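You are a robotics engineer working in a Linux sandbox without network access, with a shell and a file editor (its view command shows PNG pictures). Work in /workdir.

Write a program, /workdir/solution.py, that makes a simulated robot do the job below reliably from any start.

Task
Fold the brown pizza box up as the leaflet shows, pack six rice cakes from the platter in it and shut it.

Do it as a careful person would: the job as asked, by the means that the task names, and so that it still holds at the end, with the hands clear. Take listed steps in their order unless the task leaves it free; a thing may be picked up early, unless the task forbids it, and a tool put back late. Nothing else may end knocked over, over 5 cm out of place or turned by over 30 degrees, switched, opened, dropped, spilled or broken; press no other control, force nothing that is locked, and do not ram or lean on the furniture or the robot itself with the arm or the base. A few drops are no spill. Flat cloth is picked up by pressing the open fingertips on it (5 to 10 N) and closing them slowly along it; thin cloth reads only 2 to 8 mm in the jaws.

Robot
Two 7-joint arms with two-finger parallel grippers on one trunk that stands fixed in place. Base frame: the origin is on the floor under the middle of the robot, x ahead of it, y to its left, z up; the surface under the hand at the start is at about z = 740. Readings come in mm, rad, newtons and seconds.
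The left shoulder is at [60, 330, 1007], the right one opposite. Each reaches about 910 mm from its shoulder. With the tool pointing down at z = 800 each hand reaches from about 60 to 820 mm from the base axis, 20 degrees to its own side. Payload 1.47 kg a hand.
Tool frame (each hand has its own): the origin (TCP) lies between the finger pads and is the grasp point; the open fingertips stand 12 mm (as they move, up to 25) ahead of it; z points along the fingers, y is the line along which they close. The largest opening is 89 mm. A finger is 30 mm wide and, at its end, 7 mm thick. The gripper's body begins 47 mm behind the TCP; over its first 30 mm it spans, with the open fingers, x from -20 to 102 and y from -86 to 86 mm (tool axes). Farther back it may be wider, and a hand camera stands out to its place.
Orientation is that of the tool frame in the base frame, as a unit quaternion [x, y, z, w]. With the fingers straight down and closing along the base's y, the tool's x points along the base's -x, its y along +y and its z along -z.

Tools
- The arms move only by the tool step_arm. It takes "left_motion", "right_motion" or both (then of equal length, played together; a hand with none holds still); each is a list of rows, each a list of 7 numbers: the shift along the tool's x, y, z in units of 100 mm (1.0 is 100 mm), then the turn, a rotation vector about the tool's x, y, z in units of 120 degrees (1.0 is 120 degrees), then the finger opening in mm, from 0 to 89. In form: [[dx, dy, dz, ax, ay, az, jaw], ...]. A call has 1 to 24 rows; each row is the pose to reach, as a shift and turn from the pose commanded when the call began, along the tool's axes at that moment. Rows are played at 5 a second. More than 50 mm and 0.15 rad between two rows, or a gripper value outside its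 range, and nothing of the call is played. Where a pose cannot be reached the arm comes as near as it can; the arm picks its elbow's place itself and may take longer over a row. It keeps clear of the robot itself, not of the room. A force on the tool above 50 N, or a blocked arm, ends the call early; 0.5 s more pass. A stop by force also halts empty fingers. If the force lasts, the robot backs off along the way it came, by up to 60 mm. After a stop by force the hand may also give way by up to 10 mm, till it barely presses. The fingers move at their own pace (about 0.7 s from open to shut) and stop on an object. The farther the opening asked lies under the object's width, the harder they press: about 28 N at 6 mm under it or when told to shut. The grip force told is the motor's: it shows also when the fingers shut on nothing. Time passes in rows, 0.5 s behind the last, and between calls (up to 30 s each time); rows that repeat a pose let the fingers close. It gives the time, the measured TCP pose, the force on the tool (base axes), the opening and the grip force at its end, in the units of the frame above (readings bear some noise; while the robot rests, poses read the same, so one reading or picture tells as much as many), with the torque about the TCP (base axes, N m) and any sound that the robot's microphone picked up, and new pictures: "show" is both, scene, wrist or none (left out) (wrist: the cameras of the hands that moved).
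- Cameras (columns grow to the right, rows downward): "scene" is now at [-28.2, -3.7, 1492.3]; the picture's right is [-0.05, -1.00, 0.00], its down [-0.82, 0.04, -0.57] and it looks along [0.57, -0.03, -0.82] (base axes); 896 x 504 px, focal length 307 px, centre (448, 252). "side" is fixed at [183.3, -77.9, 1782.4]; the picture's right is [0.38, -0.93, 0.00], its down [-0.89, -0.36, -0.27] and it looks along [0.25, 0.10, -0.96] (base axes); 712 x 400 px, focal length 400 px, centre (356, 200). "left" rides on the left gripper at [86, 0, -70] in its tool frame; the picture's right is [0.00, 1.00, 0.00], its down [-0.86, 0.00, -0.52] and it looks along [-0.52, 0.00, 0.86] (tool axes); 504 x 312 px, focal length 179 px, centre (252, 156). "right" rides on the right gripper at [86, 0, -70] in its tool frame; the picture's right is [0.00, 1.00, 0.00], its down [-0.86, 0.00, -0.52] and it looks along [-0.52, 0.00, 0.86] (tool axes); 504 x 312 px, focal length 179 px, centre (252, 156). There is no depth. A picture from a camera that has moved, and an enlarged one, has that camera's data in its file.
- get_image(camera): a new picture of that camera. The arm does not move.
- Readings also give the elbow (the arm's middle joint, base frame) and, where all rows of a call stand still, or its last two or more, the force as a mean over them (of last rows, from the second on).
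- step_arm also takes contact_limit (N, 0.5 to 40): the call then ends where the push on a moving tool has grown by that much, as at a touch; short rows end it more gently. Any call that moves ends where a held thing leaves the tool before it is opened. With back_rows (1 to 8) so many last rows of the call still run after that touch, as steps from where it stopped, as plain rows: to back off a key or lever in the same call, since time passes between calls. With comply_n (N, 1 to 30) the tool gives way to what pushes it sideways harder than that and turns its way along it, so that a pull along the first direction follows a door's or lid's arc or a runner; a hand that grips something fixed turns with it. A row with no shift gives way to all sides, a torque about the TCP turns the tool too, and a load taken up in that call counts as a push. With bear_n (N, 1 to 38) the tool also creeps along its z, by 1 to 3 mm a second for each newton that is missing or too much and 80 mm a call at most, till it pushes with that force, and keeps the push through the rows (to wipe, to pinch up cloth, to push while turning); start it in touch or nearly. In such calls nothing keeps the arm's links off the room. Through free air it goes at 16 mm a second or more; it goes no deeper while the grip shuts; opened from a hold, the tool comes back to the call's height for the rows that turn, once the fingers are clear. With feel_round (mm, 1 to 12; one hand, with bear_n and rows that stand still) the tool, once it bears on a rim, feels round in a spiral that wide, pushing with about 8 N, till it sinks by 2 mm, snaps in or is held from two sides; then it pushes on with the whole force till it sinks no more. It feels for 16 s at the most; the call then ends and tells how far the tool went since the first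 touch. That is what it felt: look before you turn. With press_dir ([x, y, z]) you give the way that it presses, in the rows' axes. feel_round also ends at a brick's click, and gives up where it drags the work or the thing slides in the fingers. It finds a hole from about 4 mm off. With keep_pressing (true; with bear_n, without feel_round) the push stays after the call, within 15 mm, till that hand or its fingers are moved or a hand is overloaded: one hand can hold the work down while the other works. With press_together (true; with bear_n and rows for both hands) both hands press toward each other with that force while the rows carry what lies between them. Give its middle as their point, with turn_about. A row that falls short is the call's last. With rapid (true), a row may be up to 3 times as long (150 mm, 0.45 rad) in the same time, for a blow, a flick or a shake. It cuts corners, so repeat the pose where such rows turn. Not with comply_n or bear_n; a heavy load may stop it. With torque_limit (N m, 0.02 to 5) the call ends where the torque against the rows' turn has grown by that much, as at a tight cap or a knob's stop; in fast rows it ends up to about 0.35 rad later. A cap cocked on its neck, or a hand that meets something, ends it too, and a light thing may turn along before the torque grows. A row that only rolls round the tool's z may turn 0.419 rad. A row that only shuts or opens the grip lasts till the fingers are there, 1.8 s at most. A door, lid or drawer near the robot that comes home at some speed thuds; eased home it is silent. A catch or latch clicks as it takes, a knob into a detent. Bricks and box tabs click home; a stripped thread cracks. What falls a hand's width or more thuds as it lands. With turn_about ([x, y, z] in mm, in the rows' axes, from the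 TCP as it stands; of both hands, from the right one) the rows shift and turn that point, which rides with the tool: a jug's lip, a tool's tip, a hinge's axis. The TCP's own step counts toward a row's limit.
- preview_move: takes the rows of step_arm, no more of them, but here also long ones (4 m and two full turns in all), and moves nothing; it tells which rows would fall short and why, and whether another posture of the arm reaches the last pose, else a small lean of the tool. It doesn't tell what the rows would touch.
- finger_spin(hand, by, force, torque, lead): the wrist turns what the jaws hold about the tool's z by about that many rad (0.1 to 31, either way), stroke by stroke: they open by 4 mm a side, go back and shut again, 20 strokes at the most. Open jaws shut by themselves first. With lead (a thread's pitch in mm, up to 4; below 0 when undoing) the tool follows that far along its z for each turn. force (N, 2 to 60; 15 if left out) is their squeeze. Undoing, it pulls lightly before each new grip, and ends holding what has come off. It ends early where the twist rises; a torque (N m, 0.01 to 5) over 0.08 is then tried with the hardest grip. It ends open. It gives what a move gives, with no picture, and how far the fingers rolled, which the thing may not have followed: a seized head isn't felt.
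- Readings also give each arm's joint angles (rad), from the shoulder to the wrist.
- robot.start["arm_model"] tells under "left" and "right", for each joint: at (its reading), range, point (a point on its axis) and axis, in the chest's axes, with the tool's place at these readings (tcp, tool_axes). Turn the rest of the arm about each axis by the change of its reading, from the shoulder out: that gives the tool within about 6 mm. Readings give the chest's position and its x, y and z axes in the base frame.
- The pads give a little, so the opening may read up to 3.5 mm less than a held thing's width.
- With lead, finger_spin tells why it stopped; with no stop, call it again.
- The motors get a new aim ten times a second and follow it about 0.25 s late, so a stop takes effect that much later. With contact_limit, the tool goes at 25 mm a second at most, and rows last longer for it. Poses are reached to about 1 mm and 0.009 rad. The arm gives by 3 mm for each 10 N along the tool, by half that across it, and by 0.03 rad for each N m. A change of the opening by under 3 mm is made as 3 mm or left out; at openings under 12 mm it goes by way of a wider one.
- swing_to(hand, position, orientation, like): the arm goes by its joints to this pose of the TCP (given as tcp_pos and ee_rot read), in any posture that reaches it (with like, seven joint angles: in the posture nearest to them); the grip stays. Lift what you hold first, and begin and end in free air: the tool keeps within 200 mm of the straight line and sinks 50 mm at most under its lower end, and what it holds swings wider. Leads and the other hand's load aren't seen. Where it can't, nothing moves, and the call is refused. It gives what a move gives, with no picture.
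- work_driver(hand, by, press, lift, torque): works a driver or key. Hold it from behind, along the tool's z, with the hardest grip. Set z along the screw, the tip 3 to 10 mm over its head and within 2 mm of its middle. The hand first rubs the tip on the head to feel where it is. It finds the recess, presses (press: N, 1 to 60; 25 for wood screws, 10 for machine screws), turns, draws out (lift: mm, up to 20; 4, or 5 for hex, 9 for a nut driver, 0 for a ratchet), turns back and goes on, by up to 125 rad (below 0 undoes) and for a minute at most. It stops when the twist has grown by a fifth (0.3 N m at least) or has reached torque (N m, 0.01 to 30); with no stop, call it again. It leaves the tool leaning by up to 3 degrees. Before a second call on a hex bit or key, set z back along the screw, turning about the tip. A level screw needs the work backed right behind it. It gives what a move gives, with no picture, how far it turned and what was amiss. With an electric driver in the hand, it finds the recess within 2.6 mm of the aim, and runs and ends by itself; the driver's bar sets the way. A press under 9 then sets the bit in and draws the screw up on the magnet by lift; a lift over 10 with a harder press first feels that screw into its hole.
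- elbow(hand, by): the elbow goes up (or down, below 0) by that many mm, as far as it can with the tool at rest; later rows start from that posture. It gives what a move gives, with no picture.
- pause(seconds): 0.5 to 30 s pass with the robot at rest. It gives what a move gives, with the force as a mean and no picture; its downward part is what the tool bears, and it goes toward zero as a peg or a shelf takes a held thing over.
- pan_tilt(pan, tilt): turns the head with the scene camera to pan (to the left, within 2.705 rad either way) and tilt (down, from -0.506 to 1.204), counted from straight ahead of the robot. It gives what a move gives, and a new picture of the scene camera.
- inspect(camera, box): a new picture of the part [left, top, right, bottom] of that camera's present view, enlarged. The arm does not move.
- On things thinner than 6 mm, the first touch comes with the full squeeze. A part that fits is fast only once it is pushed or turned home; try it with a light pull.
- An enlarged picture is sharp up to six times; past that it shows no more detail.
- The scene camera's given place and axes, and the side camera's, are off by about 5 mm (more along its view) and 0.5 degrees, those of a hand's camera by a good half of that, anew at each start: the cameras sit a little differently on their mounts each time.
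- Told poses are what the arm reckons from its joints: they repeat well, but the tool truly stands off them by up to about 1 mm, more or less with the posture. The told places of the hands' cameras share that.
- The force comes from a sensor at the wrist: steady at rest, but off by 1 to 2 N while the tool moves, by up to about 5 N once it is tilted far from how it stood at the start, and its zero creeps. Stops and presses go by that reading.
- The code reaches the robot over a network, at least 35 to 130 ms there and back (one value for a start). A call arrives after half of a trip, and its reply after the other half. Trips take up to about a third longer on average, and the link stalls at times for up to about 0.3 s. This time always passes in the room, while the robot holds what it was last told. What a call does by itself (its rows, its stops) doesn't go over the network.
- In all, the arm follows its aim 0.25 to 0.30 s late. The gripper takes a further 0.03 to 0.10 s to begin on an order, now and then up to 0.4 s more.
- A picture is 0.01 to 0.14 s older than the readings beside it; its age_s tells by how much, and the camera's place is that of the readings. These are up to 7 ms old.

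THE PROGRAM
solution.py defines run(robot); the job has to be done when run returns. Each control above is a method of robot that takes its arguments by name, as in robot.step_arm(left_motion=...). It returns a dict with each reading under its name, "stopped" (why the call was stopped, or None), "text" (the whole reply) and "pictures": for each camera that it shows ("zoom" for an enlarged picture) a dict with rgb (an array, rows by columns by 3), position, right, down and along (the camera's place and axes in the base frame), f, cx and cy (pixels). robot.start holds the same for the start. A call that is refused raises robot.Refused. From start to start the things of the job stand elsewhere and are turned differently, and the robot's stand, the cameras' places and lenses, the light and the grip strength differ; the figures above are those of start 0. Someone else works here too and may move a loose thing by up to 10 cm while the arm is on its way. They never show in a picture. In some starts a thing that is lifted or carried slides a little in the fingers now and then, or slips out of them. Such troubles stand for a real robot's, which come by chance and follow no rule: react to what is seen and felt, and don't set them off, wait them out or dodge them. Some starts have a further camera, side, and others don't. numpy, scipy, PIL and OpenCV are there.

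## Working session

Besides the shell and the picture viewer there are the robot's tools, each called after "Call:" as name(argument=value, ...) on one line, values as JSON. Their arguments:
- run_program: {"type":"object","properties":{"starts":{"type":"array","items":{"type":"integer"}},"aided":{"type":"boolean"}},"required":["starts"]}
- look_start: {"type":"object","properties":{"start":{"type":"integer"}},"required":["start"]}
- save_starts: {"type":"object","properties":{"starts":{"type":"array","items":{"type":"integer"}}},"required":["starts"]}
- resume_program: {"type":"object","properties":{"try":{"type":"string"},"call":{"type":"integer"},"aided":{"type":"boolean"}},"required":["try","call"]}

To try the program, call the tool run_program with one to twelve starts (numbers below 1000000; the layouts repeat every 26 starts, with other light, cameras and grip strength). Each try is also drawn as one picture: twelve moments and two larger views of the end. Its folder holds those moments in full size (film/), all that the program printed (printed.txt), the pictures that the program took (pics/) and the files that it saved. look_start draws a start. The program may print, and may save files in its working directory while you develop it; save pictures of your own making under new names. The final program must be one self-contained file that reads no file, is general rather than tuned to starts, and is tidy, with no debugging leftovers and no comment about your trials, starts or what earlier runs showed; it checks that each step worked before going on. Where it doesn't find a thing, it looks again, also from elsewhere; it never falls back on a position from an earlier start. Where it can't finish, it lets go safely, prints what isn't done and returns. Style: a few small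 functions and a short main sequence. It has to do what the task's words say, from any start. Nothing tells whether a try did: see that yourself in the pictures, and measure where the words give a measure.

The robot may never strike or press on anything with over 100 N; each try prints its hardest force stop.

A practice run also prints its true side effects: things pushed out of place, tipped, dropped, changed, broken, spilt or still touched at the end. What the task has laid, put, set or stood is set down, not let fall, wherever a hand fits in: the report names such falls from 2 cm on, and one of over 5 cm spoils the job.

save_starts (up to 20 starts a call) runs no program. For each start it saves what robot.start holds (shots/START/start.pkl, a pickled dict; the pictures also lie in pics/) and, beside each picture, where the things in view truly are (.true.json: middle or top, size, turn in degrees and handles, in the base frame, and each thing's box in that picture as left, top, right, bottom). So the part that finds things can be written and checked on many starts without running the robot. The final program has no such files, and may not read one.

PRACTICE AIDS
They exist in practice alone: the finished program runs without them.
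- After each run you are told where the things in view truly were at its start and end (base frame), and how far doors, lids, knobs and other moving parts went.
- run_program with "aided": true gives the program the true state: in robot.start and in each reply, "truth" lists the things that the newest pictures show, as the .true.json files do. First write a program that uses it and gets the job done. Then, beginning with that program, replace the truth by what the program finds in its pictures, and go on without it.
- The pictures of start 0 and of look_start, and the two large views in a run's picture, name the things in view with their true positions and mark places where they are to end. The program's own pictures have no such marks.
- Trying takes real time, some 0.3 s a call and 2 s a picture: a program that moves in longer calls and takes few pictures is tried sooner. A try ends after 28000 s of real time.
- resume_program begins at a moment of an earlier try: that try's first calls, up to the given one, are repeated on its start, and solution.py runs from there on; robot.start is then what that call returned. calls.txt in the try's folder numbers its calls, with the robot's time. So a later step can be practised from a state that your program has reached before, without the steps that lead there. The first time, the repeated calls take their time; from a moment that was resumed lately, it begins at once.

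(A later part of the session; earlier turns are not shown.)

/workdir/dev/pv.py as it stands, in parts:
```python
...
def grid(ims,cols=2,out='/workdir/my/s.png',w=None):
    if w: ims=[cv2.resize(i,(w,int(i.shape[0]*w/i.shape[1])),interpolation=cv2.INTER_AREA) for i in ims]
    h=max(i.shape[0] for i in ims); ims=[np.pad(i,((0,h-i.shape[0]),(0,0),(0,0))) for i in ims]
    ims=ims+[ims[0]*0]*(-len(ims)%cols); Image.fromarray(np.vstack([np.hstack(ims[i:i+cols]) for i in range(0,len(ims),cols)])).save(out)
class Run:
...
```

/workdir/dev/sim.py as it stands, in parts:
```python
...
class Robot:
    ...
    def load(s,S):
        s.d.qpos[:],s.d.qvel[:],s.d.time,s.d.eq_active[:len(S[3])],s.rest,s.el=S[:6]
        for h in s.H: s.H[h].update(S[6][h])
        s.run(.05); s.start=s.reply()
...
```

```bash
cd /workdir; cat dev/sim.py dev/loc.py dev/t2.py dev/tools.py dev/looks.py; cat pr.sh
```

```text
"""Local stand-in for the robot: my own rough model, for debugging motions."""
import math, numpy as np, mujoco, pickle, cv2
from scipy.spatial.transform import Rotation as Ro
from scipy.spatial import ConvexHull
def mir(p): return [(-a,b) for a,b in p]
def sym(p): return p+mir(p)[::-1]
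WING=[(82,147.5),(90.5,149.7),(98.5,155.5),(107.5,165.7),(116,179),(124,192),(124,289),(82,305)]
FE=[(89.5,-88),(134,-88),(134,-127),(124,-147),(89.5,-147)]
BE=[(89.5,88),(134,88),(134,124),(124,144),(89.5,144)]
SW=[(86.5,-88),(136.5,-88),(136.5,88),(86.5,88)]
# name: parent, pivot, axis, outline, crease length, long name
PAN={'box':(None,(0,0),None,sym([(86.5,-91.5),(86.5,91.5)]),0,''),
'nS':('box',(-86.5,0),(0,1,0),mir(SW),176,'left side'),'fS':('box',(86.5,0),(0,-1,0),SW,176,'right side'),
'nFE':('nS',(-112,-88),(-1,0,0),mir(FE),44.5,'left front ear'),'fFE':('fS',(112,-88),(-1,0,0),FE,44.5,'right front ear'),
'nBE':('nS',(-112,88),(1,0,0),mir(BE),44.5,'left back ear'),'fBE':('fS',(112,88),(1,0,0),BE,44.5,'right back ear'),
'FW':('box',(0,-91.5),(-1,0,0),sym([(87,-91.5),(87,-141.5)]),174,'front wall'),
'WT':('FW',(0,-141.5),(-1,0,0),sym([(83,-141.5),(83,-148.5)]),166,'wall top'),
'IW':('WT',(0,-148.5),(-1,0,0),sym([(83,-148.5),(81,-195.5)]),166,'inner wall'),
'BW':('box',(0,91.5),(1,0,0),sym([(86.5,91.5),(86.5,141.5)]),173,'back wall'),
'LID':('BW',(0,141.5),(1,0,0),sym([(82,141.5),(82,314)]),164,'lid'),
'nW':('LID',(-82,226),(0,1,0),mir(WING),158,'left lid wing'),'fW':('LID',(82,226),(0,-1,0),WING,158,'right lid wing'),
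'FL':('LID',(0,314),(1,0,0),sym([(77,314),(65.5,354)]),154,'lid flap')}
def tip(w): return np.interp(w,[0,15,30,45,60,75,89],[24.2,24.9,24.8,23.4,20.7,17,12.1])
def width(q): return 2*(6.7+57.55*math.cos(.8543+q))
def f(a): return ' '.join(f'{x:.6g}' for x in np.ravel(a))
def boxv(x,y,z): return [(a,b,c) for a in x for b in y for c in z]
class Refused(Exception): pass
class Kin:
    def __init__(s,m,z0=1007):
        s.q0=np.array(m['at']); s.lim=np.array(m['range']); s.pt=np.array(m['point'])+[0,0,z0]; s.ax=np.array(m['axis']); s.ax/=np.linalg.norm(s.ax,axis=1)[:,None]
        s.tcp=np.array(m['tcp'])+[0,0,z0]; s.R=Ro.from_matrix(np.array(m['tool_axes']).T).as_matrix()
    def fk(s,q):
        R=np.eye(3); t=np.zeros(3); P=[];A=[]
        for p,a,d in zip(s.pt,s.ax,q-s.q0):
            P.append(R@p+t); A.append(R@a); r=cv2.Rodrigues(a*d)[0]; t=t+R@(p-r@p); R=R@r
        return R@s.tcp+t,R@s.R,np.array(P),np.array(A)
    def ik(s,q,p,R,n=40,pref=None):
        q=q.copy()
        for i in range(n):
            p1,R1,P,A=s.fk(q); e=np.r_[(p-p1)/300,cv2.Rodrigues(R@R1.T)[0].ravel()]
            if np.abs(e).max()<3e-4 and (pref is None or i>0): break
            J=np.vstack([np.cross(A,p1-P).T/300,A.T]); Ji=J.T@np.linalg.inv(J@J.T+1e-3*np.eye(6)); d=Ji@e
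            if pref is not None and i<n/2: d+=(np.eye(7)-Ji@J)@((pref-q)*[0,0,1,0,1,0,0])*0.2
            q=np.clip(q+d*min(1,.3/max(1e-9,np.abs(d).max())),s.lim[:,0]+.03,s.lim[:,1]-.03)
        return q,np.linalg.norm(e[:3])*300,np.degrees(np.linalg.norm(e[3:]))
def segdist(a,b,c,d):
    t=np.linspace(0,1,12)[:,None]; return np.linalg.norm((a+(b-a)*t)[:,None]-(c+(d-c)*t)[None],axis=2).min()
class Robot:
    Refused=Refused
    def __init__(s,start=0,mu=.5,mut=.48,My=.21,wt=1.,back=.47,seed=0,cake_kg=.05,verbose=True,pictures=False,shift=(0,0,0),spring=.05,ear=1.6,grip=16,hard=.25,iwmax=172,latch=1):
        import json
        st=pickle.load(open(f'/workdir/shots/{start}/start.pkl','rb')); B,PL=json.load(open('/workdir/dev/layouts.json'))[str(start)]
        s.edge=PL[0]-200; s.st=st; s.rng=np.random.default_rng(seed); s.verbose=verbose; s.pictures=pictures; s.back=back; s.PL=PL; s.grip=grip
        meshes={}; s.draw=[]
        def geom(name,v,col,extra='',collide=True):
            v=np.array(v,float)/1000; meshes[name]=v; s.draw.append((name,v,col))
            return f'<geom name="{name}" type="mesh" mesh="{name}" {extra}/>'
        def bgeom(name,x,y,z,col,extra=''):
            c=np.array([np.mean(x),np.mean(y),np.mean(z)])/1000; h=np.abs([np.diff(x),np.diff(y),np.diff(z)]).ravel()/2000
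            s.draw.append((name,np.array(boxv(x,y,z))/1000,col)); return f'<geom name="{name}" type="box" pos="{f(c)}" size="{f(h)}" {extra}/>'
        def panel(n):
            par,piv,ax,out,L,_=PAN[n]; o=np.array(out)-piv
            ex=f'density="245" friction="{mu} .005 .0001"'; col=(170,135,90)
            if n=='box': g=bgeom('box',(-86.5,86.5),(-81.7,91.5),(-1.5,1.5),col,ex)+bgeom('box1',(-86.5,86.5),(-91.5,-87),(-1.5,1.5),col,ex)+''.join(bgeom(f'box{i+2}',x,(-87,-81.7),(-1.5,1.5),col,ex) for i,x in enumerate([(-86.5,-65),(-29,29),(65,86.5)]))
            elif len(o)==4 and len(set(o[:,0]))==2: g=bgeom(n,(o[:,0].min(),o[:,0].max()),(o[:,1].min(),o[:,1].max()),(-1.5,1.5),col,ex)
            else: g=geom(n,[(a,b,c) for a,b in o for c in(-1.5,1.5)],col,ex)
            if n=='IW': g+=bgeom('tab0',(-62,-32),(-51.3,-47),(-1.5,1.5),col,ex)+bgeom('tab1',(32,62),(-51.3,-47),(-1.5,1.5),col,ex)
            kids=''.join(panel(k) for k in PAN if PAN[k][0]==n)
            if par is None: return f'<body name="box" pos="{(B[0]+shift[0])/1000} {(B[1]+shift[1])/1000} .7415" euler="0 0 {shift[2]}"><freejoint name="box"/>{g}{kids}</body>'
            pos=(np.array(piv)-PAN[par][1])/1000
            return f'<body name="{n}" pos="{f(pos)} 0"><joint name="{n}" axis="{f(ax)}" damping="{L*1.5e-5}" armature="{L*3e-7}" range="-90 {98 if n=="WT" else iwmax if n=="IW" else 172}" solreflimit=".004 1" solimplimit=".97 .995 .0005"/>{g}{kids}</body>'
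        def hand(h):
            ex=f'contype="2" conaffinity="1" mass="0" friction="{mu} .005 .0001"'; k=(45,45,48); t=''
            def bar(name,p,w,th):
                p=np.array(p,float); n=np.array([-p[1],p[0]])/np.linalg.norm(p)*th
                return geom(name,[(x,*(q+k*n)) for x in(-w,w) for q in(p*0,p) for k in(-1,1)],k,ex)
            ine='<inertial pos="0 0 0" mass=".02" diaginertia="1e-5 1e-5 1e-5"/>'; lim='solimplimit=".95 .99 .001" solreflimit=".005 1"'
            for i,sg in enumerate((-1,1)):
                v=lambda y,z: f'0 {sg*y/1000} {z/1000}'; ax=f'axis="{sg} 0 0"'
                t+=f'<body name="{h}d{i}" pos="{v(33.2,-85)}" gravcomp="1">{ine}<joint name="{h}f{i}" {ax} range="-.5 51" armature=".005" damping=".25" {lim}/>'+bar(f'{h}k{i}',(sg*38,-3.8),9,7)+f'<body name="{h}u{i}" pos="{v(31.5,-3.8)}" gravcomp="1">{ine}<joint {ax} range="-90 0" armature=".001" damping=".003" {lim}/>'+bar(f'{h}o{i}',(sg*6.3,47.1),9,7)+f'<site name="{h}q{i}" pos="{v(6.3,47.1)}"/></body></body>'
                t+=f'<body name="{h}s{i}" pos="{v(15.2,-78.6)}" gravcomp="1">{ine}<joint {ax} range="-17 51" armature=".001" stiffness="{spring}" springref="150" damping=".003"/>'+bar(f'{h}l{i}',(sg*37.8,43.4),15,6)+f'<body name="{h}f{i}" pos="{v(37.8,43.4)}" gravcomp="1">{ine}<joint name="{h}w{i}" {ax} range="-52 63" armature=".001" {lim}/><site name="{h}r{i}" pos="{v(18,-6.5)}"/>'+bgeom(f'{h}p{i}',(-15,15),(-sg*8.5,-sg*1.5),(8,44.4),k,ex.replace('contype="2" conaffinity="1"','contype="6" conaffinity="5"'))+bgeom(f'{h}t{i}',(-15,15),(-sg*6.5,-sg*1.5),(41,46.4),k,ex)+bgeom(f'{h}c{i}',(-8.5,8.5),(-sg*5.5,sg*4.5),(0,39),k,ex)+bar(f'{h}e{i}',(sg*22,-8),8,6)+'</body></body>'
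            t+=bgeom(f'{h}palm',(-22,22),(-40,40),(-100,-55),(200,200,205),ex)+bgeom(f'{h}body',(-38,38),(-48,48),(-250,-85),(225,225,228),ex)+bgeom(f'{h}cam',(72,102),(-22,22),(-95,-58),k,ex)+bgeom(f'{h}stalk',(20,90),(-10,10),(-115,-90),k,ex)+bgeom(f'{h}bb',(-55,-35),(-15,15),(-100,-72),k,ex)
            return f'<body name="{h}" gravcomp="1"><joint type="free" name="{h}"/><inertial pos="0 0 0" mass="2" diaginertia=".02 .02 .02"/>{t}</body>'
        w=bgeom('table',(s.edge,s.edge+700),(B[1]-640,B[1]+570),(720,740),(200,200,190),f'friction="{mut} .005 .0001" priority="1"')
        w+=f'<body name="platter" pos="{PL[0]/1000} {PL[1]/1000} .74"><freejoint/>'+bgeom('pl',(-117,117),(-75,75),(0,4),(120,120,125),'density="2500"')+''.join(bgeom(f'pl{i}',x,y,(4,12),(120,120,125),'mass="0"') for i,(x,y) in enumerate([((-117,117),(73,75)),((-117,117),(-75,-73)),((115,117),(-75,75)),((-117,-115),(-75,75))]))+'</body>'
        for i in range(6): w+=f'<body name="cake{i}" pos="{(PL[0]+75*(i//2-1))/1000} {(PL[1]+37*(i%2*2-1))/1000} .758" euler="0 0 {-90+s.rng.uniform(-4,4)}"><freejoint/>'+bgeom(f'cake{i}',(-22,22),(-20,20),(-14,14),(240,236,225),f'mass="{cake_kg}" friction=".6 .005 .0001"')+bgeom(f'st{i}',(-10,10),(-10,10),(14,14.2),(120,30,35),'contype="0" conaffinity="0" mass="0"')+'</body>'
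        w+=panel('box')+hand('left')+hand('right')
        xml=f'''<mujoco><option timestep=".001" cone="elliptic" impratio="5" integrator="implicitfast"><flag multiccd="enable"/></option><default><geom solref=".004 1" solimp=".97 .995 .0005" friction=".4 .005 .0001"/></default>
        <asset>{''.join(f'<mesh name="{n}" vertex="{f(v)}"/>' for n,v in meshes.items())}</asset><worldbody>{w}</worldbody>
        <contact><exclude body1="FW" body2="IW"/></contact>
        <equality>{''.join(f'<joint joint1="{h}f0" joint2="{h}f1" solref=".004 1"/>' for h in('left','right'))}<connect name="latch" site1="a" site2="b" active="false" solref=".005 1"/><connect name="latch2" site1="c" site2="d" active="false" solref=".005 1"/>{''.join(f'<connect site1="{h}q{i}" site2="{h}r{i}" solimp=".95 .99 .001" solref=".004 1"/>' for h in('left','right') for i in(0,1))}</equality></mujoco>'''
        xml=xml.replace('<joint name="IW"','<site name="a" pos="0 -.05 0"/><joint name="IW"').replace('<freejoint name="box"/>','<freejoint name="box"/><site name="b" pos="0 -.0845 0"/><site name="d" pos="0 -.081 .05"/>').replace('<joint name="LID"','<site name="c" pos="0 .1725 0"/><joint name="LID"')
        s.m=m=mujoco.MjModel.from_xml_string(xml); s.d=d=mujoco.MjData(m)
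        s.J=[n for n in PAN if n!='box']; s.jid=[m.joint(n).id for n in s.J]; s.qa=m.jnt_qposadr[s.jid]; s.My=np.array([My*PAN[n][4]/176*(wt if n=='WT' else ear if n.endswith('E') else 1) for n in s.J]); s.hard=hard; s.latch=latch; s.rest=np.zeros(len(s.J)); s.el=np.full(len(s.J),np.radians(14))
        s.H={}; s.rev=np.array([.2 if n in("BW","LID") else .13 for n in s.J])
        for h in('left','right'):
            j=m.joint(h); a=j.qposadr[0]; v=j.dofadr[0]; p=np.array(st[h+'_tcp_pos']); R=Ro.from_quat(st[h+'_ee_rot'])
            d.qpos[a:a+3]=p/1000; d.qpos[a+3:a+7]=np.roll(R.as_quat(),1); m.dof_damping[v:v+3]=200; m.dof_damping[v+3:v+6]=2.5
            fa=[m.joint(f'{h}f{i}').qposadr[0] for i in(0,1)]; pass
            s.H[h]=dict(a=a,v=v,b=m.body(h).id,cmd=(p,R),aim=[p/1000,np.roll(R.as_quat(),1)],lag=[p/1000,np.roll(R.as_quat(),1)],jaw=88.7,ja=88.7,fa=fa,fv=[m.joint(f'{h}f{i}').dofadr[0] for i in(0,1)],fb=[m.body(f'{h}f{i}').id for i in(0,1)],kin=Kin(st['arm_model'][h]),q=np.array(st[h+'_joint angles']),g=0)
        s.faces=[]
        for n,v,col in s.draw:
            hl=ConvexHull(v); eq=np.unique(np.round(hl.equations,5)+0.,axis=0)
            for e in eq:
                pts=v[np.abs(v@e[:3]+e[3])<2e-5]
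                if len(pts)<3: continue
                c=pts.mean(0); x=pts[0]-c; y=np.cross(e[:3],x); s.faces.append((m.geom(n).bodyid[0],pts[np.argsort(np.arctan2((pts-c)@y,(pts-c)@x))]*1000,e[:3],col))
        s.film=[]; s.said=set(); s.maxF=0; s.sound=''; s.hist=[]; s.near=1e9
        s.run(.1); s.d.time=0; s.start=s.reply(show=['scene','left','right']); s.start['arm_model']=st['arm_model']
    def say(s,key,t):
        if s.verbose and (key,int(s.d.time/3)) not in s.said: s.said.add((key,int(s.d.time/3))); print(f'  [sim {s.d.time:.1f}]',t)
    def run(s,T):
        m,d=s.m,s.d; r=np.zeros(3)
        for _ in range(int(round(T/.005))):
            for h,H in s.H.items():
                a=H['a']; L=H['lag']; L[0]=L[0]+(H['aim'][0]-L[0])*.045; q=H['aim'][1]; q=q*np.sign(q@L[1]); q=L[1]+(q-L[1])*.045; L[1]=q/np.sqrt(q@q)
                mujoco.mju_subQuat(r,L[1],d.qpos[a+3:a+7]); v=H['v']
                d.qfrc_applied[v:v+3]=2500*(L[0]-d.qpos[a:a+3]); d.qfrc_applied[v+3:v+6]=33*r
                w=width(d.qpos[H['fa'][0]]); H['ja']+=min(.65,max(-.65,H['jaw']-H['ja']))
                g=max(-s.grip,min(s.grip,(H['ja']-w-(3 if H['jaw']<1 else 0))*6)); H['g']=-g; d.qfrc_applied[H['fv']]=-g*.055-.11
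            th=d.qpos[s.qa]; y=.14; fw=.55*(th-y); near=(th>y)&(fw>s.rest-.075*th)
            s.rest=np.where((th>y+s.rest)&(fw>s.rest),fw,s.rest); s.rest=np.where(near&(.635*(th-y)>s.rest),s.rest+(.635*(th-y)-s.rest)*.005/4,s.rest)
            s.rest=np.where(s.rest>0,np.minimum(s.rest,np.maximum(0,th+y)),np.minimum(s.rest,.55*(th+y))); s.rest=np.where((s.rest<0)&(th-y>s.rest),np.minimum(0,th-y),s.rest)
            m.qpos_spring[s.qa]=s.rest; r_=np.abs(s.rest); top=y+r_/.57; m.jnt_stiffness[s.jid]=s.My*(1+s.hard*(top-y)/1.43)/(top-r_)
            mujoco.mj_step(m,d,5)
            for e,a,b in((2,'a','b'),):
                if not d.eq_active[e] and d.joint('WT').qpos[0]>1.39 and np.linalg.norm(d.site(a).xpos-d.site(b).xpos)<.002*s.latch: d.eq_active[e]=1; s.sound='click'
    def pose(s,h): a=s.H[h]['a']; return s.d.qpos[a:a+3]*1000,Ro.from_quat(np.roll(s.d.qpos[a+3:a+7],-1))
    def force(s,h): v=s.H[h]['v']; return s.d.qfrc_constraint[v:v+3].copy()
    def curl(s,h): return [round(np.degrees(s.d.joint(f'{h}w{i}').qpos[0]+s.d.qpos[s.m.jnt_qposadr[s.m.body(f'{h}s{i}').jntadr[0]]])) for i in(0,1)]
    def angles(s): return {n:np.degrees(s.d.qpos[a]) for n,a in zip(s.J,s.qa)}
    def truth(s):
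        out=[]
        def body(n,name):
            b=s.d.body(n); R=b.xmat.reshape(3,3); return dict(name=name,centre=np.round(b.xpos*1000,1).tolist(),yaw=round(np.degrees(np.arctan2(R[1,0],R[0,0])),1),tilt=round(np.degrees(np.arccos(min(1,R[2,2])))))
        out.append(body('box','brown pizza box')); p=body('platter','platter'); p['yaw']-=90; out.append(p); out+=[body(f'cake{i}','rice cake') for i in range(6)]
        return out+[dict(name='brown pizza box '+PAN[n][5],now=a) for n,a in s.angles().items()]
    def cam(s,n):
        if n in s.H:
            p,R=s.pose(n); return dict(position=p+R.apply([86,0,-70]),right=R.apply([0,1,0]),down=R.apply([-.856,0,-.517]),along=R.apply([-.517,0,.856]),f=179,cx=252,cy=156,size=(504,312))
        c={k:v for k,v in s.st['pictures'][n].items() if k!='rgb'}; c['size']=s.st['pictures'][n]['rgb'].shape[1::-1]; return c
    def render(s,c,lines=True):
        W,H=c['size']; img=np.full((H,W,3),70,np.uint8); zb=np.zeros((H,W),np.float32); M=np.array([c['right'],c['down'],c['along']])
        for b,pts,n,col in s.faces:
            R=s.d.xmat[b].reshape(3,3); P=(pts@R.T+s.d.xpos[b]*1000-c['position'])@M.T; nw=R@n; nc=M@nw; k=nc@P[0]
            if k>=0 or P[:,2].max()<16: continue
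            if P[:,2].min()<15:
                Q=[]
                for a,e in zip(P,np.roll(P,-1,0)):
                    if a[2]>=15: Q.append(a)
                    if (a[2]>=15)!=(e[2]>=15): Q.append(a+(e-a)*(15-a[2])/(e[2]-a[2]))
                P=np.array(Q)
            uv=P[:,:2]/P[:,2:]*c['f']+[c['cx'],c['cy']]-.5; lo=np.maximum(0,np.floor(uv.min(0))).astype(int); hi=np.minimum([W,H],np.ceil(uv.max(0))+1).astype(int)
            if (hi<=lo).any(): continue
            mk=np.zeros((hi-lo)[::-1],np.uint8); poly=np.round((uv-lo)*16).astype(np.int32); cv2.fillConvexPoly(mk,poly,1,8,4)
            if lines: cv2.polylines(mk,[poly],True,2,1,8,4)
            iz=(nc[0]*(np.arange(lo[0],hi[0])+.5-c['cx'])[None]/c['f']+nc[1]*(np.arange(lo[1],hi[1])+.5-c['cy'])[:,None]/c['f']+nc[2])/k
            iz=np.clip(iz,1/P[:,2].max(),1/P[:,2].min()); sl=np.s_[lo[1]:hi[1],lo[0]:hi[0]]; ok=(mk>0)&(iz>zb[sl]); zb[sl][ok]=iz[ok]
            cc=np.array(col)*(.72+.28*(nw@[-.35,.25,.9])); img[sl][ok]=cc; img[sl][ok&(mk==2)]=cc*.55
        return img
    def view(s,az=200,el=30,dist=900,at=None,size=(440,330),f=800):
        at=s.d.body('box').xpos*1000+[0,0,60] if at is None else np.array(at); a,e=np.radians([az,el]); al=-np.array([np.cos(a)*np.cos(e),np.sin(a)*np.cos(e),np.sin(e)]); r=np.cross(al,[0,0,1]); r/=np.linalg.norm(r)
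        return s.render(dict(position=at-al*dist,right=r,down=np.cross(al,r),along=al,f=f,cx=size[0]/2,cy=size[1]/2,size=size))
    def reply(s,stopped=None,show=()):
        r=dict(stopped=stopped,text=f'sound: {s.sound}' if s.sound else '',time_s=round(s.d.time,1),pictures={},truth=s.truth()); s.sound=''
        for h,H in s.H.items():
            p,R=s.pose(h); r.update({h+'_tcp_pos':p.round(1).tolist(),h+'_ee_rot':R.as_quat().tolist(),h+'_wrist_force':s.force(h).round(1).tolist(),h+'_gripper_width':round(width(s.d.qpos[H['fa'][0]]),1),h+'_grip_force':round(max(0,H['g']),1),h+'_joint angles':H['q'].round(3).tolist()})
        for n in show:
            c=s.cam(n); c['rgb']=s.render(c,False) if s.pictures else np.zeros(c['size'][::-1]+(3,),np.uint8); r['pictures'][n]=c
        return r
    def check(s):
        m,d=s.m,s.d; fr=np.zeros(6)
        for i,c in enumerate(d.contact):
            a,b=sorted([m.geom(c.geom1).name,m.geom(c.geom2).name],key=lambda n:not n.startswith(('left','right')))
            if a.startswith(('left','right')) and not (b[:4]==a[:4]):
                part=a.replace('left','').replace('right','')
                if part not in('p0','p1','c0','c1','t0','t1') or b.startswith('pl') or (b=='table' and part[0]!='t'):
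                    mujoco.mj_contactForce(m,d,i,fr)
                    if fr[0]>.3: s.say((a,b),f'{a} touches {b} {fr[0]:.1f} N')
        for h in s.H:
            if max(s.curl(h))>10: s.say('curl'+h,f'{h} fingers curl {s.curl(h)}')
        gs={h:[g for g in range(m.ngeom) if m.geom(g).name.startswith(h)] for h in s.H}
        if np.linalg.norm(s.pose('left')[0]-s.pose('right')[0])<260:
            dm=min((mujoco.mj_geomDistance(m,d,a,b,.03,None),a,b) for a in gs['left'] for b in gs['right']); s.near=min(s.near,dm[0]*1000)
            if dm[0]<.02: s.say('hh',f'hands {dm[0]*1000:.0f} mm apart: {m.geom(dm[1]).name} {m.geom(dm[2]).name}')
        L,R=[H['kin'].fk(H['q'])[2][[3,4,6]] for H in s.H.values()]
        dd=min(segdist(L[i],L[i+1],R[j],R[j+1]) for i in(0,1) for j in(0,1))
        if dd<125: s.say('aa',f'arm axes {dd:.0f} mm apart')
    def aim(s,h,p,R): s.H[h]['aim']=[p/1000,np.roll(R.as_quat(),1)]
    def step_arm(s,left_motion=None,right_motion=None,show='none',contact_limit=None,rapid=False,**kw):
        M={h:np.array(v,float) for h,v in(('left',left_motion),('right',right_motion)) if v is not None}; n=len(next(iter(M.values()))); k=3 if rapid else 1
        if not 1<=n<=24 or any(len(v)!=n for v in M.values()): raise Refused('rows')
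        P={}
        for h,v in M.items():
            p0,R0=s.H[h]['cmd']; P[h]=[(p0,R0)]+[(p0+R0.apply(r[:3]*100),R0*Ro.from_rotvec(r[3:6]*np.radians(120))) for r in v]
            if v[:,6].min()<0 or v[:,6].max()>89: raise Refused('jaw')
            for (a,A),(b,Bq) in zip(P[h],P[h][1:]):
                rv=(A.inv()*Bq).as_rotvec()
                if np.linalg.norm(a-b)>50.01*k or np.linalg.norm(rv)>.1501*k: raise Refused(f'row too long {np.linalg.norm(a-b):.0f} {np.linalg.norm(rv):.3f}')
        s.run(.06); F0={h:s.force(h) for h in M}; stop=None
        for i in range(n):
            T=.2
            for h in M:
                H=s.H[h]; H['q'],ep,er=H['kin'].ik(H['q'],P[h][i+1][0],P[h][i+1][1].as_matrix(),pref=np.zeros(7))
                if ep>1 or er>.5: s.say('ik'+h,f'{h} UNREACHABLE by {ep:.0f} mm {er:.0f} deg at {P[h][i+1][0].round()} q={H["q"].round(2)}')
                d=np.linalg.norm(P[h][i+1][0]-P[h][i][0])
                if contact_limit: T=max(T,d/25)
                if d<1e-6 and (P[h][i+1][1]*P[h][i][1].inv()).magnitude()<1e-6 and M[h][i,6]!=H['jaw']: T=max(T,abs(M[h][i,6]-H['jaw'])/130+.15)
                H['jaw']=M[h][i,6]
            K=int(round(T/.04)); rv={h:(P[h][i][1].inv()*P[h][i+1][1]).as_rotvec() for h in M}
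            for j in range(1,K+1):
                for h in M: s.aim(h,P[h][i][0]+(P[h][i+1][0]-P[h][i][0])*j/K,P[h][i][1]*Ro.from_rotvec(rv[h]*j/K))
                s.run(.04)
                for h in s.H:
                    F=s.force(h); s.maxF=max(s.maxF,np.linalg.norm(F))
                    if np.linalg.norm(F)>50: stop=f'force on {h}'
                    if contact_limit and h in M and np.linalg.norm(F-F0[h])>contact_limit: stop='contact'
                if stop: break
            s.check(); s.hist.append((s.d.time,s.d.qpos.copy(),s.m.body_pos.copy()))
            if stop: break
        for h in M:
            s.H[h]['cmd']=s.pose(h) if stop else P[h][-1]; s.H[h]['cmd']=(s.H[h]['cmd'][0].copy(),s.H[h]['cmd'][1]); s.aim(h,*s.H[h]['cmd'])
        s.run(.5); s.hist.append((s.d.time,s.d.qpos.copy(),s.m.body_pos.copy()))
        return s.reply(stop,{'none':[],'scene':['scene'],'wrist':list(M),'both':['scene',*M]}[show])
    def swing_to(s,hand,position,orientation,like=None):
        H=s.H[hand]; p=np.array(position,float); R=Ro.from_quat(orientation); best=[]
        for q7 in(None,-2.5,0,2.5):
            q=np.array(like if like is not None else H['q'],float); q0=q.copy(); q[6]=q[6] if q7 is None else q7
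            q,ep,er=H['kin'].ik(q,p,R.as_matrix(),200)
            if ep<1 and er<.5: best.append((np.linalg.norm(q-q0),q))
        if not best: raise Refused('unreachable')
        q1=min(best,key=lambda b:b[0])[1]; K=int(max(25,np.abs(q1-H['q']).max()*25))
        for j in range(1,K+1):
            a,A,_,_=H['kin'].fk(H['q']+(q1-H['q'])*j/K); s.aim(hand,a,Ro.from_matrix(A)); s.run(.04)
        H['q']=q1; H['cmd']=(p,R); s.aim(hand,p,R); s.run(.5); return s.reply()
    def pause(s,seconds): s.run(seconds); return s.reply()
    def get_image(s,camera): s.run(.08); return s.reply(show=[camera])
    def inspect(s,camera,box):
        c=s.cam(camera); k=c['size'][0]/(box[2]-box[0]); c.update(f=c['f']*k,cx=(c['cx']-box[0])*k,cy=(c['cy']-box[1])*k,size=(c['size'][0],int((box[3]-box[1])*k)))
        c['rgb']=s.render(c,False) if s.pictures else np.zeros(c['size'][::-1]+(3,),np.uint8); r=s.reply(); r['pictures']['zoom']=c; return r
    def save(s): return (s.d.qpos.copy(),s.d.qvel.copy(),s.d.time,s.d.eq_active.copy(),s.rest.copy(),s.el.copy(),{h:{k:v for k,v in H.items() if k!='kin'} for h,H in s.H.items()})
    def load(s,S):
        s.d.qpos[:],s.d.qvel[:],s.d.time,s.d.eq_active[:len(S[3])],s.rest,s.el=S[:6]
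        for h in s.H: s.H[h].update(S[6][h])
        s.run(.05); s.start=s.reply()
    def sheet(s,t0=0,t1=1e9,n=12,cols=4,out='/workdir/my/s.png',**kw):
        from PIL import Image
        hs=[h for h in s.hist if t0<=h[0]<=t1]; keep=s.d.qpos.copy(); ims=[]
        for i in np.linspace(0,len(hs)-1,n).round().astype(int):
            t,q,bp=hs[i]; s.d.qpos[:]=q; s.m.body_pos[:]=bp; mujoco.mj_kinematics(s.m,s.d); im=s.view(**kw); cv2.putText(im,f'{t:.1f}',(4,16),0,.55,(255,255,0),2); ims.append(im)
        s.d.qpos[:]=keep; mujoco.mj_kinematics(s.m,s.d)
        Image.fromarray(np.vstack([np.hstack(ims[i:i+cols]) for i in range(0,n,cols)])).save(out)
import sys,time,pickle,os; sys.path.insert(0,'/workdir/dev')
from sim import Robot
def go(files,start=0,first=0,last=99,glob={},tag='',**kw):
    src=''.join(open(f'/workdir/dev/{f}.py').read() for f in files.split()); G=dict(LOCAL=True,RANGE=(first,last),**glob); exec(compile(src,'sol','exec'),G)
    r=Robot(start,**kw); os.makedirs('/tmp/ck',exist_ok=True)
    r.keep=lambda i,aim: pickle.dump((r.save(),{h:tuple(a) for h,a in aim.items()}),open(f'/tmp/ck/{start}_{i}{tag}.pkl','wb'))
    if first:
        S,aim=pickle.load(open(f'/tmp/ck/{start}_{first}{tag}.pkl','rb')); r.load(S); r.aims={h:G['Pose'](*a) for h,a in aim.items()}
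    try: G['run'](r)
    except Exception:
        import traceback; traceback.print_exc()
    print('END',round(r.d.time,1),G['fmt'](G['truth'](r.reply())),'maxF',round(r.maxF,1),'near',round(r.near)); r.G=G; return r
from loc import *
import sys
r=go('lib1 dbg a5 main1',int(sys.argv[1]),int(sys.argv[2]),int(sys.argv[3]),**eval('dict('+sys.argv[4]+')'))
if len(sys.argv)>5: eval('r.sheet('+sys.argv[5]+')')
import numpy as np, json, cv2
from PIL import Image
def load(path):
    c=json.load(open(path.replace('.png','.json')))
    for k in ('position','right','down','along'): c[k]=np.array(c[k])
    c['rgb']=np.array(Image.open(path).convert('RGB'))
    return c
def proj(c,P):
    d=np.asarray(P,float)-c['position']; z=d@c['along']
    return np.stack([c['cx']+c['f']*(d@c['right'])/z,c['cy']+c['f']*(d@c['down'])/z],-1)
def back(c,uv,z):
    uv=np.asarray(uv,float)
    d=c['along']+((uv[...,0:1]-c['cx'])*c['right']+(uv[...,1:2]-c['cy'])*c['down'])/c['f']
    return c['position']+d*((z-c['position'][2])/d[...,2:3])
def top(c,x0,x1,y0,y1,z,s=2):
    xs=x1-(np.arange(int((x1-x0)*s))+.5)/s; ys=y1-(np.arange(int((y1-y0)*s))+.5)/s
    Xg,Yg=np.meshgrid(xs,ys,indexing='ij')
    uv=proj(c,np.stack([Xg,Yg,np.full_like(Xg,z)],-1)).astype(np.float32)-0.5
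    return cv2.remap(c['rgb'],uv[...,0],uv[...,1],cv2.INTER_CUBIC)
import glob,os,sys
def sheet(files,out,cols=3,w=640):
    ims=[Image.open(f).convert('RGB') for f in files]
    ims=[im.resize((w,int(im.height*w/im.width))) for im in ims]
    h=max(im.height for im in ims); rows=(len(ims)+cols-1)//cols
    W=np.zeros((rows*h,cols*w,3),np.uint8)
    for i,(im,f) in enumerate(zip(ims,files)):
        a=np.array(im); cv2.putText(a,os.path.basename(f)[:-4],(4,16),0,.55,(255,255,0),2)
        W[(i//cols)*h:(i//cols)*h+a.shape[0],(i%cols)*w:(i%cols+1)*w]=a
    Image.fromarray(W).save(out)
def lastrun(): return sorted(glob.glob('/workdir/runs/*'))[-1]
import json,glob,os,numpy as np
from tools import *
def looks(run):
    d=glob.glob(f'/workdir/runs/{run}')[0]; L=[json.loads(l) for l in open(d+'/looks.jsonl')]
    fs=sorted(f for f in glob.glob(d+'/pics/*.png') if not os.path.basename(f).startswith('000')); J=[(f,json.load(open(f[:-3]+'json'))) for f in fs]; i=0
    for l in L:
        for s in l['shots']:
            while not (J[i][0].endswith(s['cam']+'.png') and np.allclose(J[i][1]['position'],s['position'],atol=.2)): i+=1
            s['file']=J[i][0]; i+=1
    return L
#!/bin/bash
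d=${1:--}; if [ "$d" = "-" ]; then d=$(ls -d /workdir/runs/* | tail -1); else d=$(ls -d /workdir/runs/$d*|head -1); fi
grep -v "joints allow" $d/log.txt | cut -c1-${2:-260}
```

```bash
cd /workdir; ls runs | tr '\n' ' '; ./pr.sh 025_start26 170 | head -150; df -h /workdir | tail -1
```

```text
003_start0 004_start0 005_start0 006_start0 007_start0 008_start0 009_start0 010_start0 011_start0 012_start0 014_start0 014_start26 014_start52 015_start0 015_start12 015_start2 015_start26 016_start0 016_start2 017_start2 018_start2 019_start2 020_start0 020_start1 020_start16 020_start17 020_start2 020_start3 020_start4 020_start7 021_start1 022_start0 022_start1 022_start16 022_start17 022_start2 022_start3 022_start4 022_start7 023_start0 023_start1 023_start11 023_start16 023_start17 023_start2 023_start3 023_start4 023_start5 023_start7 024_start0 024_start1 024_start11 024_start13 024_start16 024_start17 024_start2 024_start24 024_start25 024_start4 024_start6 024_start7 025_start0 025_start10 025_start12 025_start14 025_start28 025_start37 025_start42 025_start43 025_start51 025_start7 025_start8 025_start9 /dev/vda        252G  3.7G   78G   5% /ls: cannot access '/workdir/runs/025_start26*': No such file or directory
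grep: /log.txt: No such file or directory
```

```bash
cd /workdir; ./pr.sh 025_start12 170 | grep -v '^relax' | head -150; ls runs/025_start12 runs/025_start12/film
```

```text
variant 2
   == 0 survey t=7.2: x=650 y=116 yaw=0.0
   == 1 pull t=17.4: x=500 y=116 yaw=0.0
press left [-4.2  0.  18.4]
   tilted t=28.2: x=523 y=91 yaw=0.0 tilt=42 fS=42 nS=5 BW=14
   == 2 start_far_wall t=34.2: x=512 y=115 yaw=2.0 fS=13
press left [-8.   2.  25.7]
   pressed t=39.1: x=513 y=114 yaw=2.0 fS=13
   held t=52.2: x=516 y=115 yaw=2.0 nS=146 nFE=-27 nBE=-27 fS=13
max r t=52.2 e=[-1.6  0.2  4.1] F=[-6.7 -3.4  7.4] w=0.0 g=16.2 
   == 3 fold_near_wall t=56.9: x=516 y=115 yaw=2.0 nS=86 nBE=-12 fS=13
press right [-6.7 -6.  24.6]
   pressed t=64.7: x=513 y=116 yaw=2.0 nS=86 fS=13 nFE=-12
   held t=78.7: x=513 y=116 yaw=2.0 fS=146 fBE=-27 fFE=-27 nS=86 nFE=-12
max l t=78.7 e=[ 3.9 -0.   7.7] F=[4.4 1.2 8.8] w=0.0 g=16.1 
   == 4 fold_far_wall t=83.9: x=513 y=116 yaw=2.0 fS=86 nS=86 fFE=-12 nFE=-12 fBE=-12
pinched l t=93.5 e=[-0.2 -0.7  0.1] F=[-0.2  0.  -0.3] w=10.0 g=0.4 
   ear t=95.4: x=513 y=116 yaw=2.0 fBE=90 fS=86 nS=86 fFE=-12 nFE=-12
pinched l t=104.7 e=[ 1.5 -0.1  0. ] F=[4.3 0.  0.3] w=9.2 g=4.4 
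   ear t=107.7: x=516 y=115 yaw=2.0 nBE=97 nS=82 fS=86 fFE=-12 nFE=-12
   == 5 back_ears t=111.1: x=516 y=115 yaw=2.0 fS=86 nS=82 fFE=-12 fBE=90 nFE=-12
   shifted t=122.1: x=497 y=115 yaw=0.0 nS=86 nBE=97 fFE=-12 nFE=-12
press left [-4.3 -0.2 21.8]
   held t=128.7: x=497 y=115 yaw=0.0 nBE=97 fBE=90 fS=86 nS=86 fFE=-12
pinched r t=137.7 e=[-0.7  0.  -0.4] F=[ 2.8 -1.   0.8] w=10.4 g=2.3 
   ear t=140.6: x=497 y=115 yaw=0.0 fFE=89 nBE=97 fBE=90 fS=86 nS=86
SHORT/STOP [] stopped in row 17 (right hand): the held thing left the tool; the commanded pose is now the measured one [array([0.3, 0.4, 0.4])] 
pinched r t=149.4 e=[0.5 0.3 0.4] F=[ 0.9  0.4 -0.4] w=9.2 g=0.7 
   ear t=151.5: x=498 y=116 yaw=0.0 nFE=96 fBE=90 nBE=97 nS=83 fS=86
   == 6 front_ears t=155.0: x=498 y=116 yaw=0.0 fBE=90 nBE=97 fS=86 nS=83 fFE=89
   raised t=161.4: x=503 y=118 yaw=3.0 fBE=89 nBE=97 nFE=96 IW=3 WT=4 fS=86 nS=83
   == 7 raise_front t=165.6: x=501 y=118 yaw=2.0 nBE=97 fBE=89 fS=86 nS=83 FW=43
   max t=174.6: x=502 y=115 yaw=2.0 IW=6 WT=90 FW=35 nBE=97 fFE=89 fBE=89 nFE=96
max r t=174.6 e=[ 1.8 -1.2  3.6] F=[ 0.4 -1.6  2.3] w=3.2 g=10.6 
   == 8 crease_front t=178.5: x=502 y=118 yaw=2.0 nBE=97 fBE=89 WT=48 fS=86 nS=83 FW=36
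over r t=184.7 e=[-0.1  0.4  4.7] F=[-1.1 -1.2  6.5] w=0.0 g=18.2 
   over t=184.7: x=502 y=118 yaw=2.0 WT=79 IW=7 FW=91 fFE=95 nBE=97 fBE=89 nFE=99
SHORT/STOP ['left'] None [array([ 3.2,  1.3, 11.6])] 
   let go t=187.5: x=502 y=118 yaw=2.0 WT=82 IW=7 FW=91 fFE=95 nFE=99 fS=88 nS=88 nBE=97
taken l t=189.6 e=[ 0.9 -0.   1.6] F=[-0.3 -0.8  3.7] w=0.0 g=17.8 
taken r t=189.6 e=[-0.1  0.3  1.4] F=[1.6 2.3 2.9] w=0.0 g=18.2 
backed l t=192.1 e=[ 0.9 -0.   1.2] F=[ 0.2 -0.6  2.5] w=0.0 g=17.8 
backed r t=192.1 e=[0.2 0.3 0.5] F=[0.4 0.6 0.9] w=0.0 g=18.3 
tucked l t=194.6 e=[0.7 3.  1.2] F=[-1.   3.3  3.6] w=0.0 g=17.7 
tucked r t=194.6 e=[ 0.6 -0.7  0.8] F=[ 0.4 -1.2  0.6] w=0.0 g=17.7 
   tucked t=194.6: x=502 y=119 yaw=2.0 IW=58 WT=98 FW=90 nFE=92 fFE=92 nS=91 fS=90 nBE=97
more l t=197.9 e=[ 2.4 14.4 -2.8] F=[ 0.8 15.7 -3.7] w=0.0 g=18.1 
more r t=197.9 e=[  5.3 -12.7   4.4] F=[ -1.1 -16.    7.2] w=0.0 g=17.5 
   more t=197.9: x=504 y=118 yaw=4.0 IW=97 WT=73 FW=90 nFE=91 fFE=90 nS=88 fS=88 nBE=97
more l t=199.5 e=[ 2.7 17.2 -4.4] F=[-0.3 19.5 -4.6] w=0.0 g=17.6 
more r t=199.5 e=[  5.9 -13.2   4.5] F=[ -1.7 -18.8   9.6] w=0.0 g=18.3 
   more t=199.5: x=504 y=120 yaw=4.0 IW=107 WT=74 FW=90 nFE=90 fFE=90 nS=88 fS=88 nBE=97
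more l t=201.0 e=[ 3.2 21.  -5.4] F=[ 0.2 23.  -5.1] w=0.0 g=17.6 
more r t=201.0 e=[  6.2 -15.4   4.8] F=[ -2.2 -22.6  11. ] w=0.0 g=18.6 
   more t=201.0: x=504 y=120 yaw=4.0 IW=107 WT=74 FW=90 nFE=90 fFE=90 nS=88 fS=88 nBE=97
SOUND 203.2 ['heard: click, click']
more l t=203.2 e=[ 3.9 13.3  2.9] F=[-2.7 16.4  8.8] w=0.0 g=17.8 ['heard: click, click']
more r t=203.2 e=[  5.2 -14.2  -3. ] F=[  4.3 -16.   -4. ] w=0.0 g=17.8 ['heard: click, click']
   more t=203.2: x=503 y=118 yaw=4.0 IW=99 WT=82 FW=90 nFE=90 fFE=90 nS=89 fS=89 nBE=97
   rolled t=210.4: x=500 y=117 yaw=2.0 WT=82 fFE=90 FW=90 IW=97 fBE=89 nFE=90 nBE=97
   == 9 roll_front t=210.4: x=500 y=117 yaw=2.0 WT=82 fFE=90 FW=90 IW=97 fBE=89 nFE=90 nBE=97
pinch r t=214.2 e=[-0.2 -0.3  1.2] F=[-0.3  0.6  0. ] w=9.6 g=22.1 
open r t=218.4 e=[-0.1 -0.8  0.8] F=[0.2 0.8 0.2] w=25.6 g=0.0 
   == 10 place_tray t=219.8: x=493 y=-6 yaw=2.0 WT=82 IW=97 fFE=90 FW=90 nFE=90 fS=89
press right [-6.2 -3.5 23.2]
   raised t=232.6: x=494 y=-6 yaw=2.0 FL=2 BW=86 nS=89 fS=89 nBE=97 IW=97 fBE=89 FW=90
   == 11 raise_lid t=236.9: x=494 y=-6 yaw=2.0 nS=89 fS=89 nBE=97 IW=97 fBE=89 BW=28 FW=90 WT=82
   forked t=243.7: x=495 y=-5 yaw=2.0 fW=87 nS=89 fS=89 FL=-2 nBE=97 IW=97 fBE=89 BW=30
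forked l t=243.7 e=[ 0.2  0.5 -1.1] F=[ 1.8 -0.6 -0.4] w=3.2 g=8.4 
   == 12 start_far_wing t=248.1: x=495 y=-5 yaw=2.0 nS=89 fS=89 nBE=97 IW=97 fBE=89 BW=29 FW=90 WT=83
press right [-5.7 -6.8 20.1]
   == 13 lay_lid t=255.5: x=493 y=-6 yaw=2.0 tilt=23 fW=43 BW=23 fBE=89 nBE=97 fS=89
   ready t=258.6: x=493 y=-6 yaw=2.0 tilt=23 fW=43 BW=23 fBE=89 nBE=97 fS=89
   held t=264.0: x=493 y=-5 yaw=2.0 tilt=23 fW=170 BW=23 fBE=89 nBE=97 fS=89
max l t=264.0 e=[0.4 0.3 1.3] F=[ 2.3 -0.1  2.1] w=0.0 g=17.6 
   == 14 fold_far_wing t=267.1: x=493 y=-5 yaw=2.0 tilt=23 fW=94 BW=23 fBE=89 nBE=97 fS=89
   held t=276.5: x=495 y=-5 yaw=2.0 tilt=23 nW=169 fW=94 BW=23 fBE=89 nBE=97 fS=89
max l t=276.5 e=[-2.2 -1.1  0.7] F=[-3.3 -0.8  2.5] w=0.0 g=18.0 
   == 15 fold_near_wing t=279.8: x=495 y=-5 yaw=2.0 tilt=23 fW=94 nW=94 BW=23 fBE=89 nBE=97 fS=89
   held t=287.0: x=495 y=-5 yaw=2.0 tilt=23 FL=95 fW=94 nW=94 BW=23 fBE=89 nBE=97 fS=89
max l t=287.0 e=[-1.9  1.9 -1.6] F=[-1.2  2.  -1.4] w=0.0 g=18.4 
   == 16 fold_flap t=289.7: x=495 y=-5 yaw=2.0 tilt=23 fW=94 nW=94 BW=23 FL=50 fBE=89 nBE=97 fS=89
   lid up t=296.2: x=495 y=-6 yaw=2.0 FL=50 WT=83 IW=97 fFE=90 FW=90 nFE=90 fS=89 LID=-2
pinch r t=299.6 e=[-0.4  0.2 -0.3] F=[0.4 0.5 0.5] w=9.6 g=22.3 
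open r t=303.9 e=[-0.2 -0.7  0.5] F=[0.3 1.  0. ] w=25.6 g=0.1 
   == 17 let_lid_up t=305.2: x=550 y=-7 yaw=0.0 FL=50 WT=83 IW=96 fFE=90 FW=90 nFE=90 fS=89 nW=94
   before t=307.2: x=550 y=-7 yaw=0.0 FL=50 fFE=90 nW=94 WT=83 LID=-2 FW=90 IW=96
   cake t=309.1: x=550 y=-7 yaw=0.0 FL=50 WT=83 FW=90 IW=96 fFE=90 nFE=90 nW=94
grip r t=313.7 e=[-0.2 -0.5  1.1] F=[0.5 0.7 0.4] w=42.8 g=2.7 
carried r t=316.3 e=[-0.5 -0.3  0.8] F=[ 0.4  0.7 -0.4] w=42.8 g=2.7 
   cake t=316.3: x=550 y=-7 yaw=0.0 FL=50 nBE=97 nS=89 BW=23 fBE=89 WT=83 nFE=90 IW=96
set r t=318.1 e=[-0.1 -1.   0.8] F=[0.4 0.7 0. ] w=42.8 g=2.6 
   cake t=322.3: x=550 y=-7 yaw=0.0 FL=50 WT=83 FW=90 fFE=90 IW=96 nW=94 LID=-2
grip r t=326.6 e=[ 0.  -0.5  0.6] F=[0.1 0.4 0.6] w=42.4 g=3.4 
carried r t=329.2 e=[-0.3  0.   1. ] F=[ 0.2  0.6 -0.8] w=42.4 g=4.0 
   cake t=329.2: x=550 y=-7 yaw=0.0 FL=50 nS=89 WT=83 nFE=90 IW=96 FW=90 nBE=97 fFE=90
set r t=331.0 e=[-0.1 -0.2  0.6] F=[ 0.3  0.6 -0.4] w=42.4 g=4.3 
   cake t=335.8: x=550 y=-7 yaw=0.0 FL=50 fFE=90 WT=83 FW=90 IW=96 fS=89 nW=94
grip r t=340.7 e=[-0.3  0.6  0.7] F=[0.4 0.6 0.7] w=42.8 g=2.9 
carried r t=343.2 e=[ 0.8 -0.9  0.6] F=[ 0.7  0.4 -0.7] w=42.8 g=3.1 
   cake t=343.2: x=550 y=-7 yaw=0.0 FL=50 nBE=97 fBE=89 BW=23 nS=89 fS=89 WT=83 IW=96
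set r t=345.0 e=[ 0.4 -0.3  0.4] F=[0.2 0.7 0. ] w=42.8 g=3.5 
   cake t=349.2: x=550 y=-7 yaw=0.0 FL=50 fFE=90 nW=94 LID=-2 WT=83 FW=90 IW=96
grip r t=353.3 e=[ 0.1 -0.1  0.6] F=[0.4 1.  0.5] w=42.4 g=4.1 
carried r t=355.8 e=[ 0.5 -0.6  0.4] F=[ 0.4  0.2 -0.1] w=42.4 g=3.7 
   cake t=355.8: x=550 y=-7 yaw=0.0 WT=83 FL=50 IW=96 FW=90 nFE=90 fFE=90 nS=89 fS=89
set r t=357.6 e=[-0.5 -1.   0.5] F=[ 0.1  0.3 -0.1] w=42.4 g=3.6 
   cake t=361.5: x=550 y=-7 yaw=0.0 FL=50 fFE=90 nW=94 LID=-2 WT=83 fS=89 FW=90
grip r t=367.1 e=[-0.1 -0.2  1. ] F=[0.5 0.9 0.5] w=42.8 g=2.6 
carried r t=369.6 e=[ 0.5 -1.5  0.4] F=[0.3 0.6 0.2] w=42.8 g=2.8 
   cake t=369.6: x=550 y=-7 yaw=0.0 FL=50 fBE=89 fS=89 BW=23 nBE=97 WT=83 fFE=90 IW=96
set r t=371.4 e=[ 0.2 -0.3  0.6] F=[-0.1  0.5  0.5] w=42.8 g=3.4 
   cake t=376.5: x=550 y=-7 yaw=0.0 FL=50 nW=94 LID=-2 fFE=90 fW=94 WT=83 FW=90
grip r t=381.3 e=[0. 0. 1.] F=[0.4 0.6 0.7] w=42.4 g=3.4 
carried r t=383.8 e=[ 1.  -1.9  0.4] F=[ 0.5 -0.3 -0.2] w=42.4 g=3.4 
   cake t=383.8: x=550 y=-7 yaw=0.0 FL=50 WT=83 fS=89 fFE=90 IW=96 FW=90 nFE=90 fBE=89
set r t=385.6 e=[ 0.3 -0.1  0.7] F=[ 0.7  0.4 -0.2] w=42.4 g=3.4 
[([501.0, 30.0, 757.0], -90.0), ([501.0, -39.0, 757.0], -90.0), ([550.0, 31.0, 757.0], -90.0), ([550.0, -39.0, 757.0], -90.0), ([599.0, 31.0, 757.0], -90.0), ([599.0, -39
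   == 18 pack t=390.3: x=550 y=-7 yaw=0.0 FL=50 WT=83 fFE=90 FW=90 IW=96 nFE=90 fS=89 nW=94
press right [-3.8 -0.9 17.1]
   up t=402.1: x=551 y=-7 yaw=0.0 WT=84 FW=90 IW=95 FL=50 LID=24 nFE=91 fFE=91 nW=94
up l t=402.1 e=[0.2 0.9 0.2] F=[-0.3  0.7 -1. ] w=0.0 g=18.2 
   slid t=409.9: x=551 y=-7 yaw=0.0 LID=37 WT=85 nW=94 fW=94 FW=89 BW=87 IW=95 FL=50
slid l t=409.9 e=[ 0.3  0.5 -0.8] F=[ 0.3 -0.3  0. ] w=0.0 g=17.9 
   low t=413.0: x=551 y=-14 yaw=-1.0 LID=68 FL=50 WT=85 BW=90 nW=94 fW=94 FW=89 IW=95
low l t=413.0 e=[0.4 0.2 0. ] F=[-0.7  0.6 -0.1] w=0.0 g=18.1 
   flap t=416.4: x=551 y=-13 yaw=-1.0 FL=103 WT=85 LID=75 IW=95 FW=89 fFE=90 nFE=90 nW=94
flap l t=416.4 e=[0.5 0.5 0.2] F=[ 0.  -0.2 -0.1] w=0.0 g=17.7 
flap r t=416.4 e=[0.3 0.2 1.3] F=[ 0.4 -1.8  0.9] w=0.0 g=16.0 
   in t=419.1: x=551 y=-13 yaw=-1.0 WT=85 FL=104 LID=84 IW=95 FW=89 nFE=90 fFE=90 BW=87
in l t=419.1 e=[0.6 0.4 5.1] F=[-3.8  2.7  9.5] w=0.0 g=17.7 
in r t=419.1 e=[-0.3 -3.2 -1.6] F=[ 0.7 -5.   0.1] w=0.0 g=16.2 
   free t=421.5: x=551 y=-13 yaw=-1.0 LID=89 WT=85 FL=90 BW=87 IW=94 FW=89 nW=93 fW=94
free l t=421.5 e=[0.1 0.5 0.2] F=[ 1.2 -1.1  1.2] w=0.0 g=17.8 
free r t=421.5 e=[0.1 0.  0.5] F=[0.7 0.5 0.3] w=0.0 g=12.6 
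   home t=429.4: x=551 y=-13 yaw=-1.0 WT=86 FL=86 IW=94 FW=90 LID=92 fFE=90 nFE=90 BW=88
home l t=429.4 e=[ 0.   0.2 -0.7] F=[ 0.  -0.6 -0.5] w=0.0 g=17.8 
home r t=429.4 e=[0.7 0.7 6.4] F=[-4.3 -0.2 12.6] w=0.0 g=15.8 
   off t=431.2: x=551 y=-13 yaw=-1.0 WT=86 LID=92 FL=86 IW=94 FW=90 BW=88 nFE=90 fFE=90
   later t=438.1: x=551 y=-13 yaw=-1.0 WT=86 FW=90 fFE=90 FL=86 IW=94 nFE=90 BW=88
   later t=449.1: x=551 y=-13 yaw=-1.0 WT=86 FW=90 fFE=90 FL=86 IW=94 nFE=90 BW=88
   later t=470.1: x=551 y=-13 yaw=-1.0 WT=86 FW=90 fFE=90 FL=86 IW=94 nFE=90 BW=88
   == 19 shut t=470.1: x=551 y=-13 yaw=-1.0 WT=86 FW=90 fFE=90 FL=86 IW=94 nFE=90 BW=88
runs/025_start12:
calls.txt
film
film.png
log.txt
looks.jsonl
pics
printed.txt
solution.py

runs/025_start12/film:
00_0s.png
01_39s.png
02_71s.png
03_111s.png
04_141s.png
05_190s.png
06_233s.png
07_296s.png
08_324s.png
09_391s.png
10_438s.png
11_471s.png
```

```bash
cd /workdir/dev; cat > st.py <<'E'
from pv import *
n=sys.argv[1]; R=Run(n); ims=[]
for l in R.L:
    if l['tag'].startswith('==') and int(sys.argv[2])<=int(l['tag'].split()[1])<int(sys.argv[3]):
        for c in ('scene','left','right'):
            im=load(l['files'][c])['rgb']; im=cv2.resize(im,(504,312),interpolation=cv2.INTER_AREA) if c=='scene' else im.copy()
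            cv2.putText(im,l['tag'][3:]+' '+c,(4,16),0,.5,(255,0,255),2); ims.append(im)
grid(ims,3)
E
python3 st.py 025_start12 0 6
```

```text
(no output)
```

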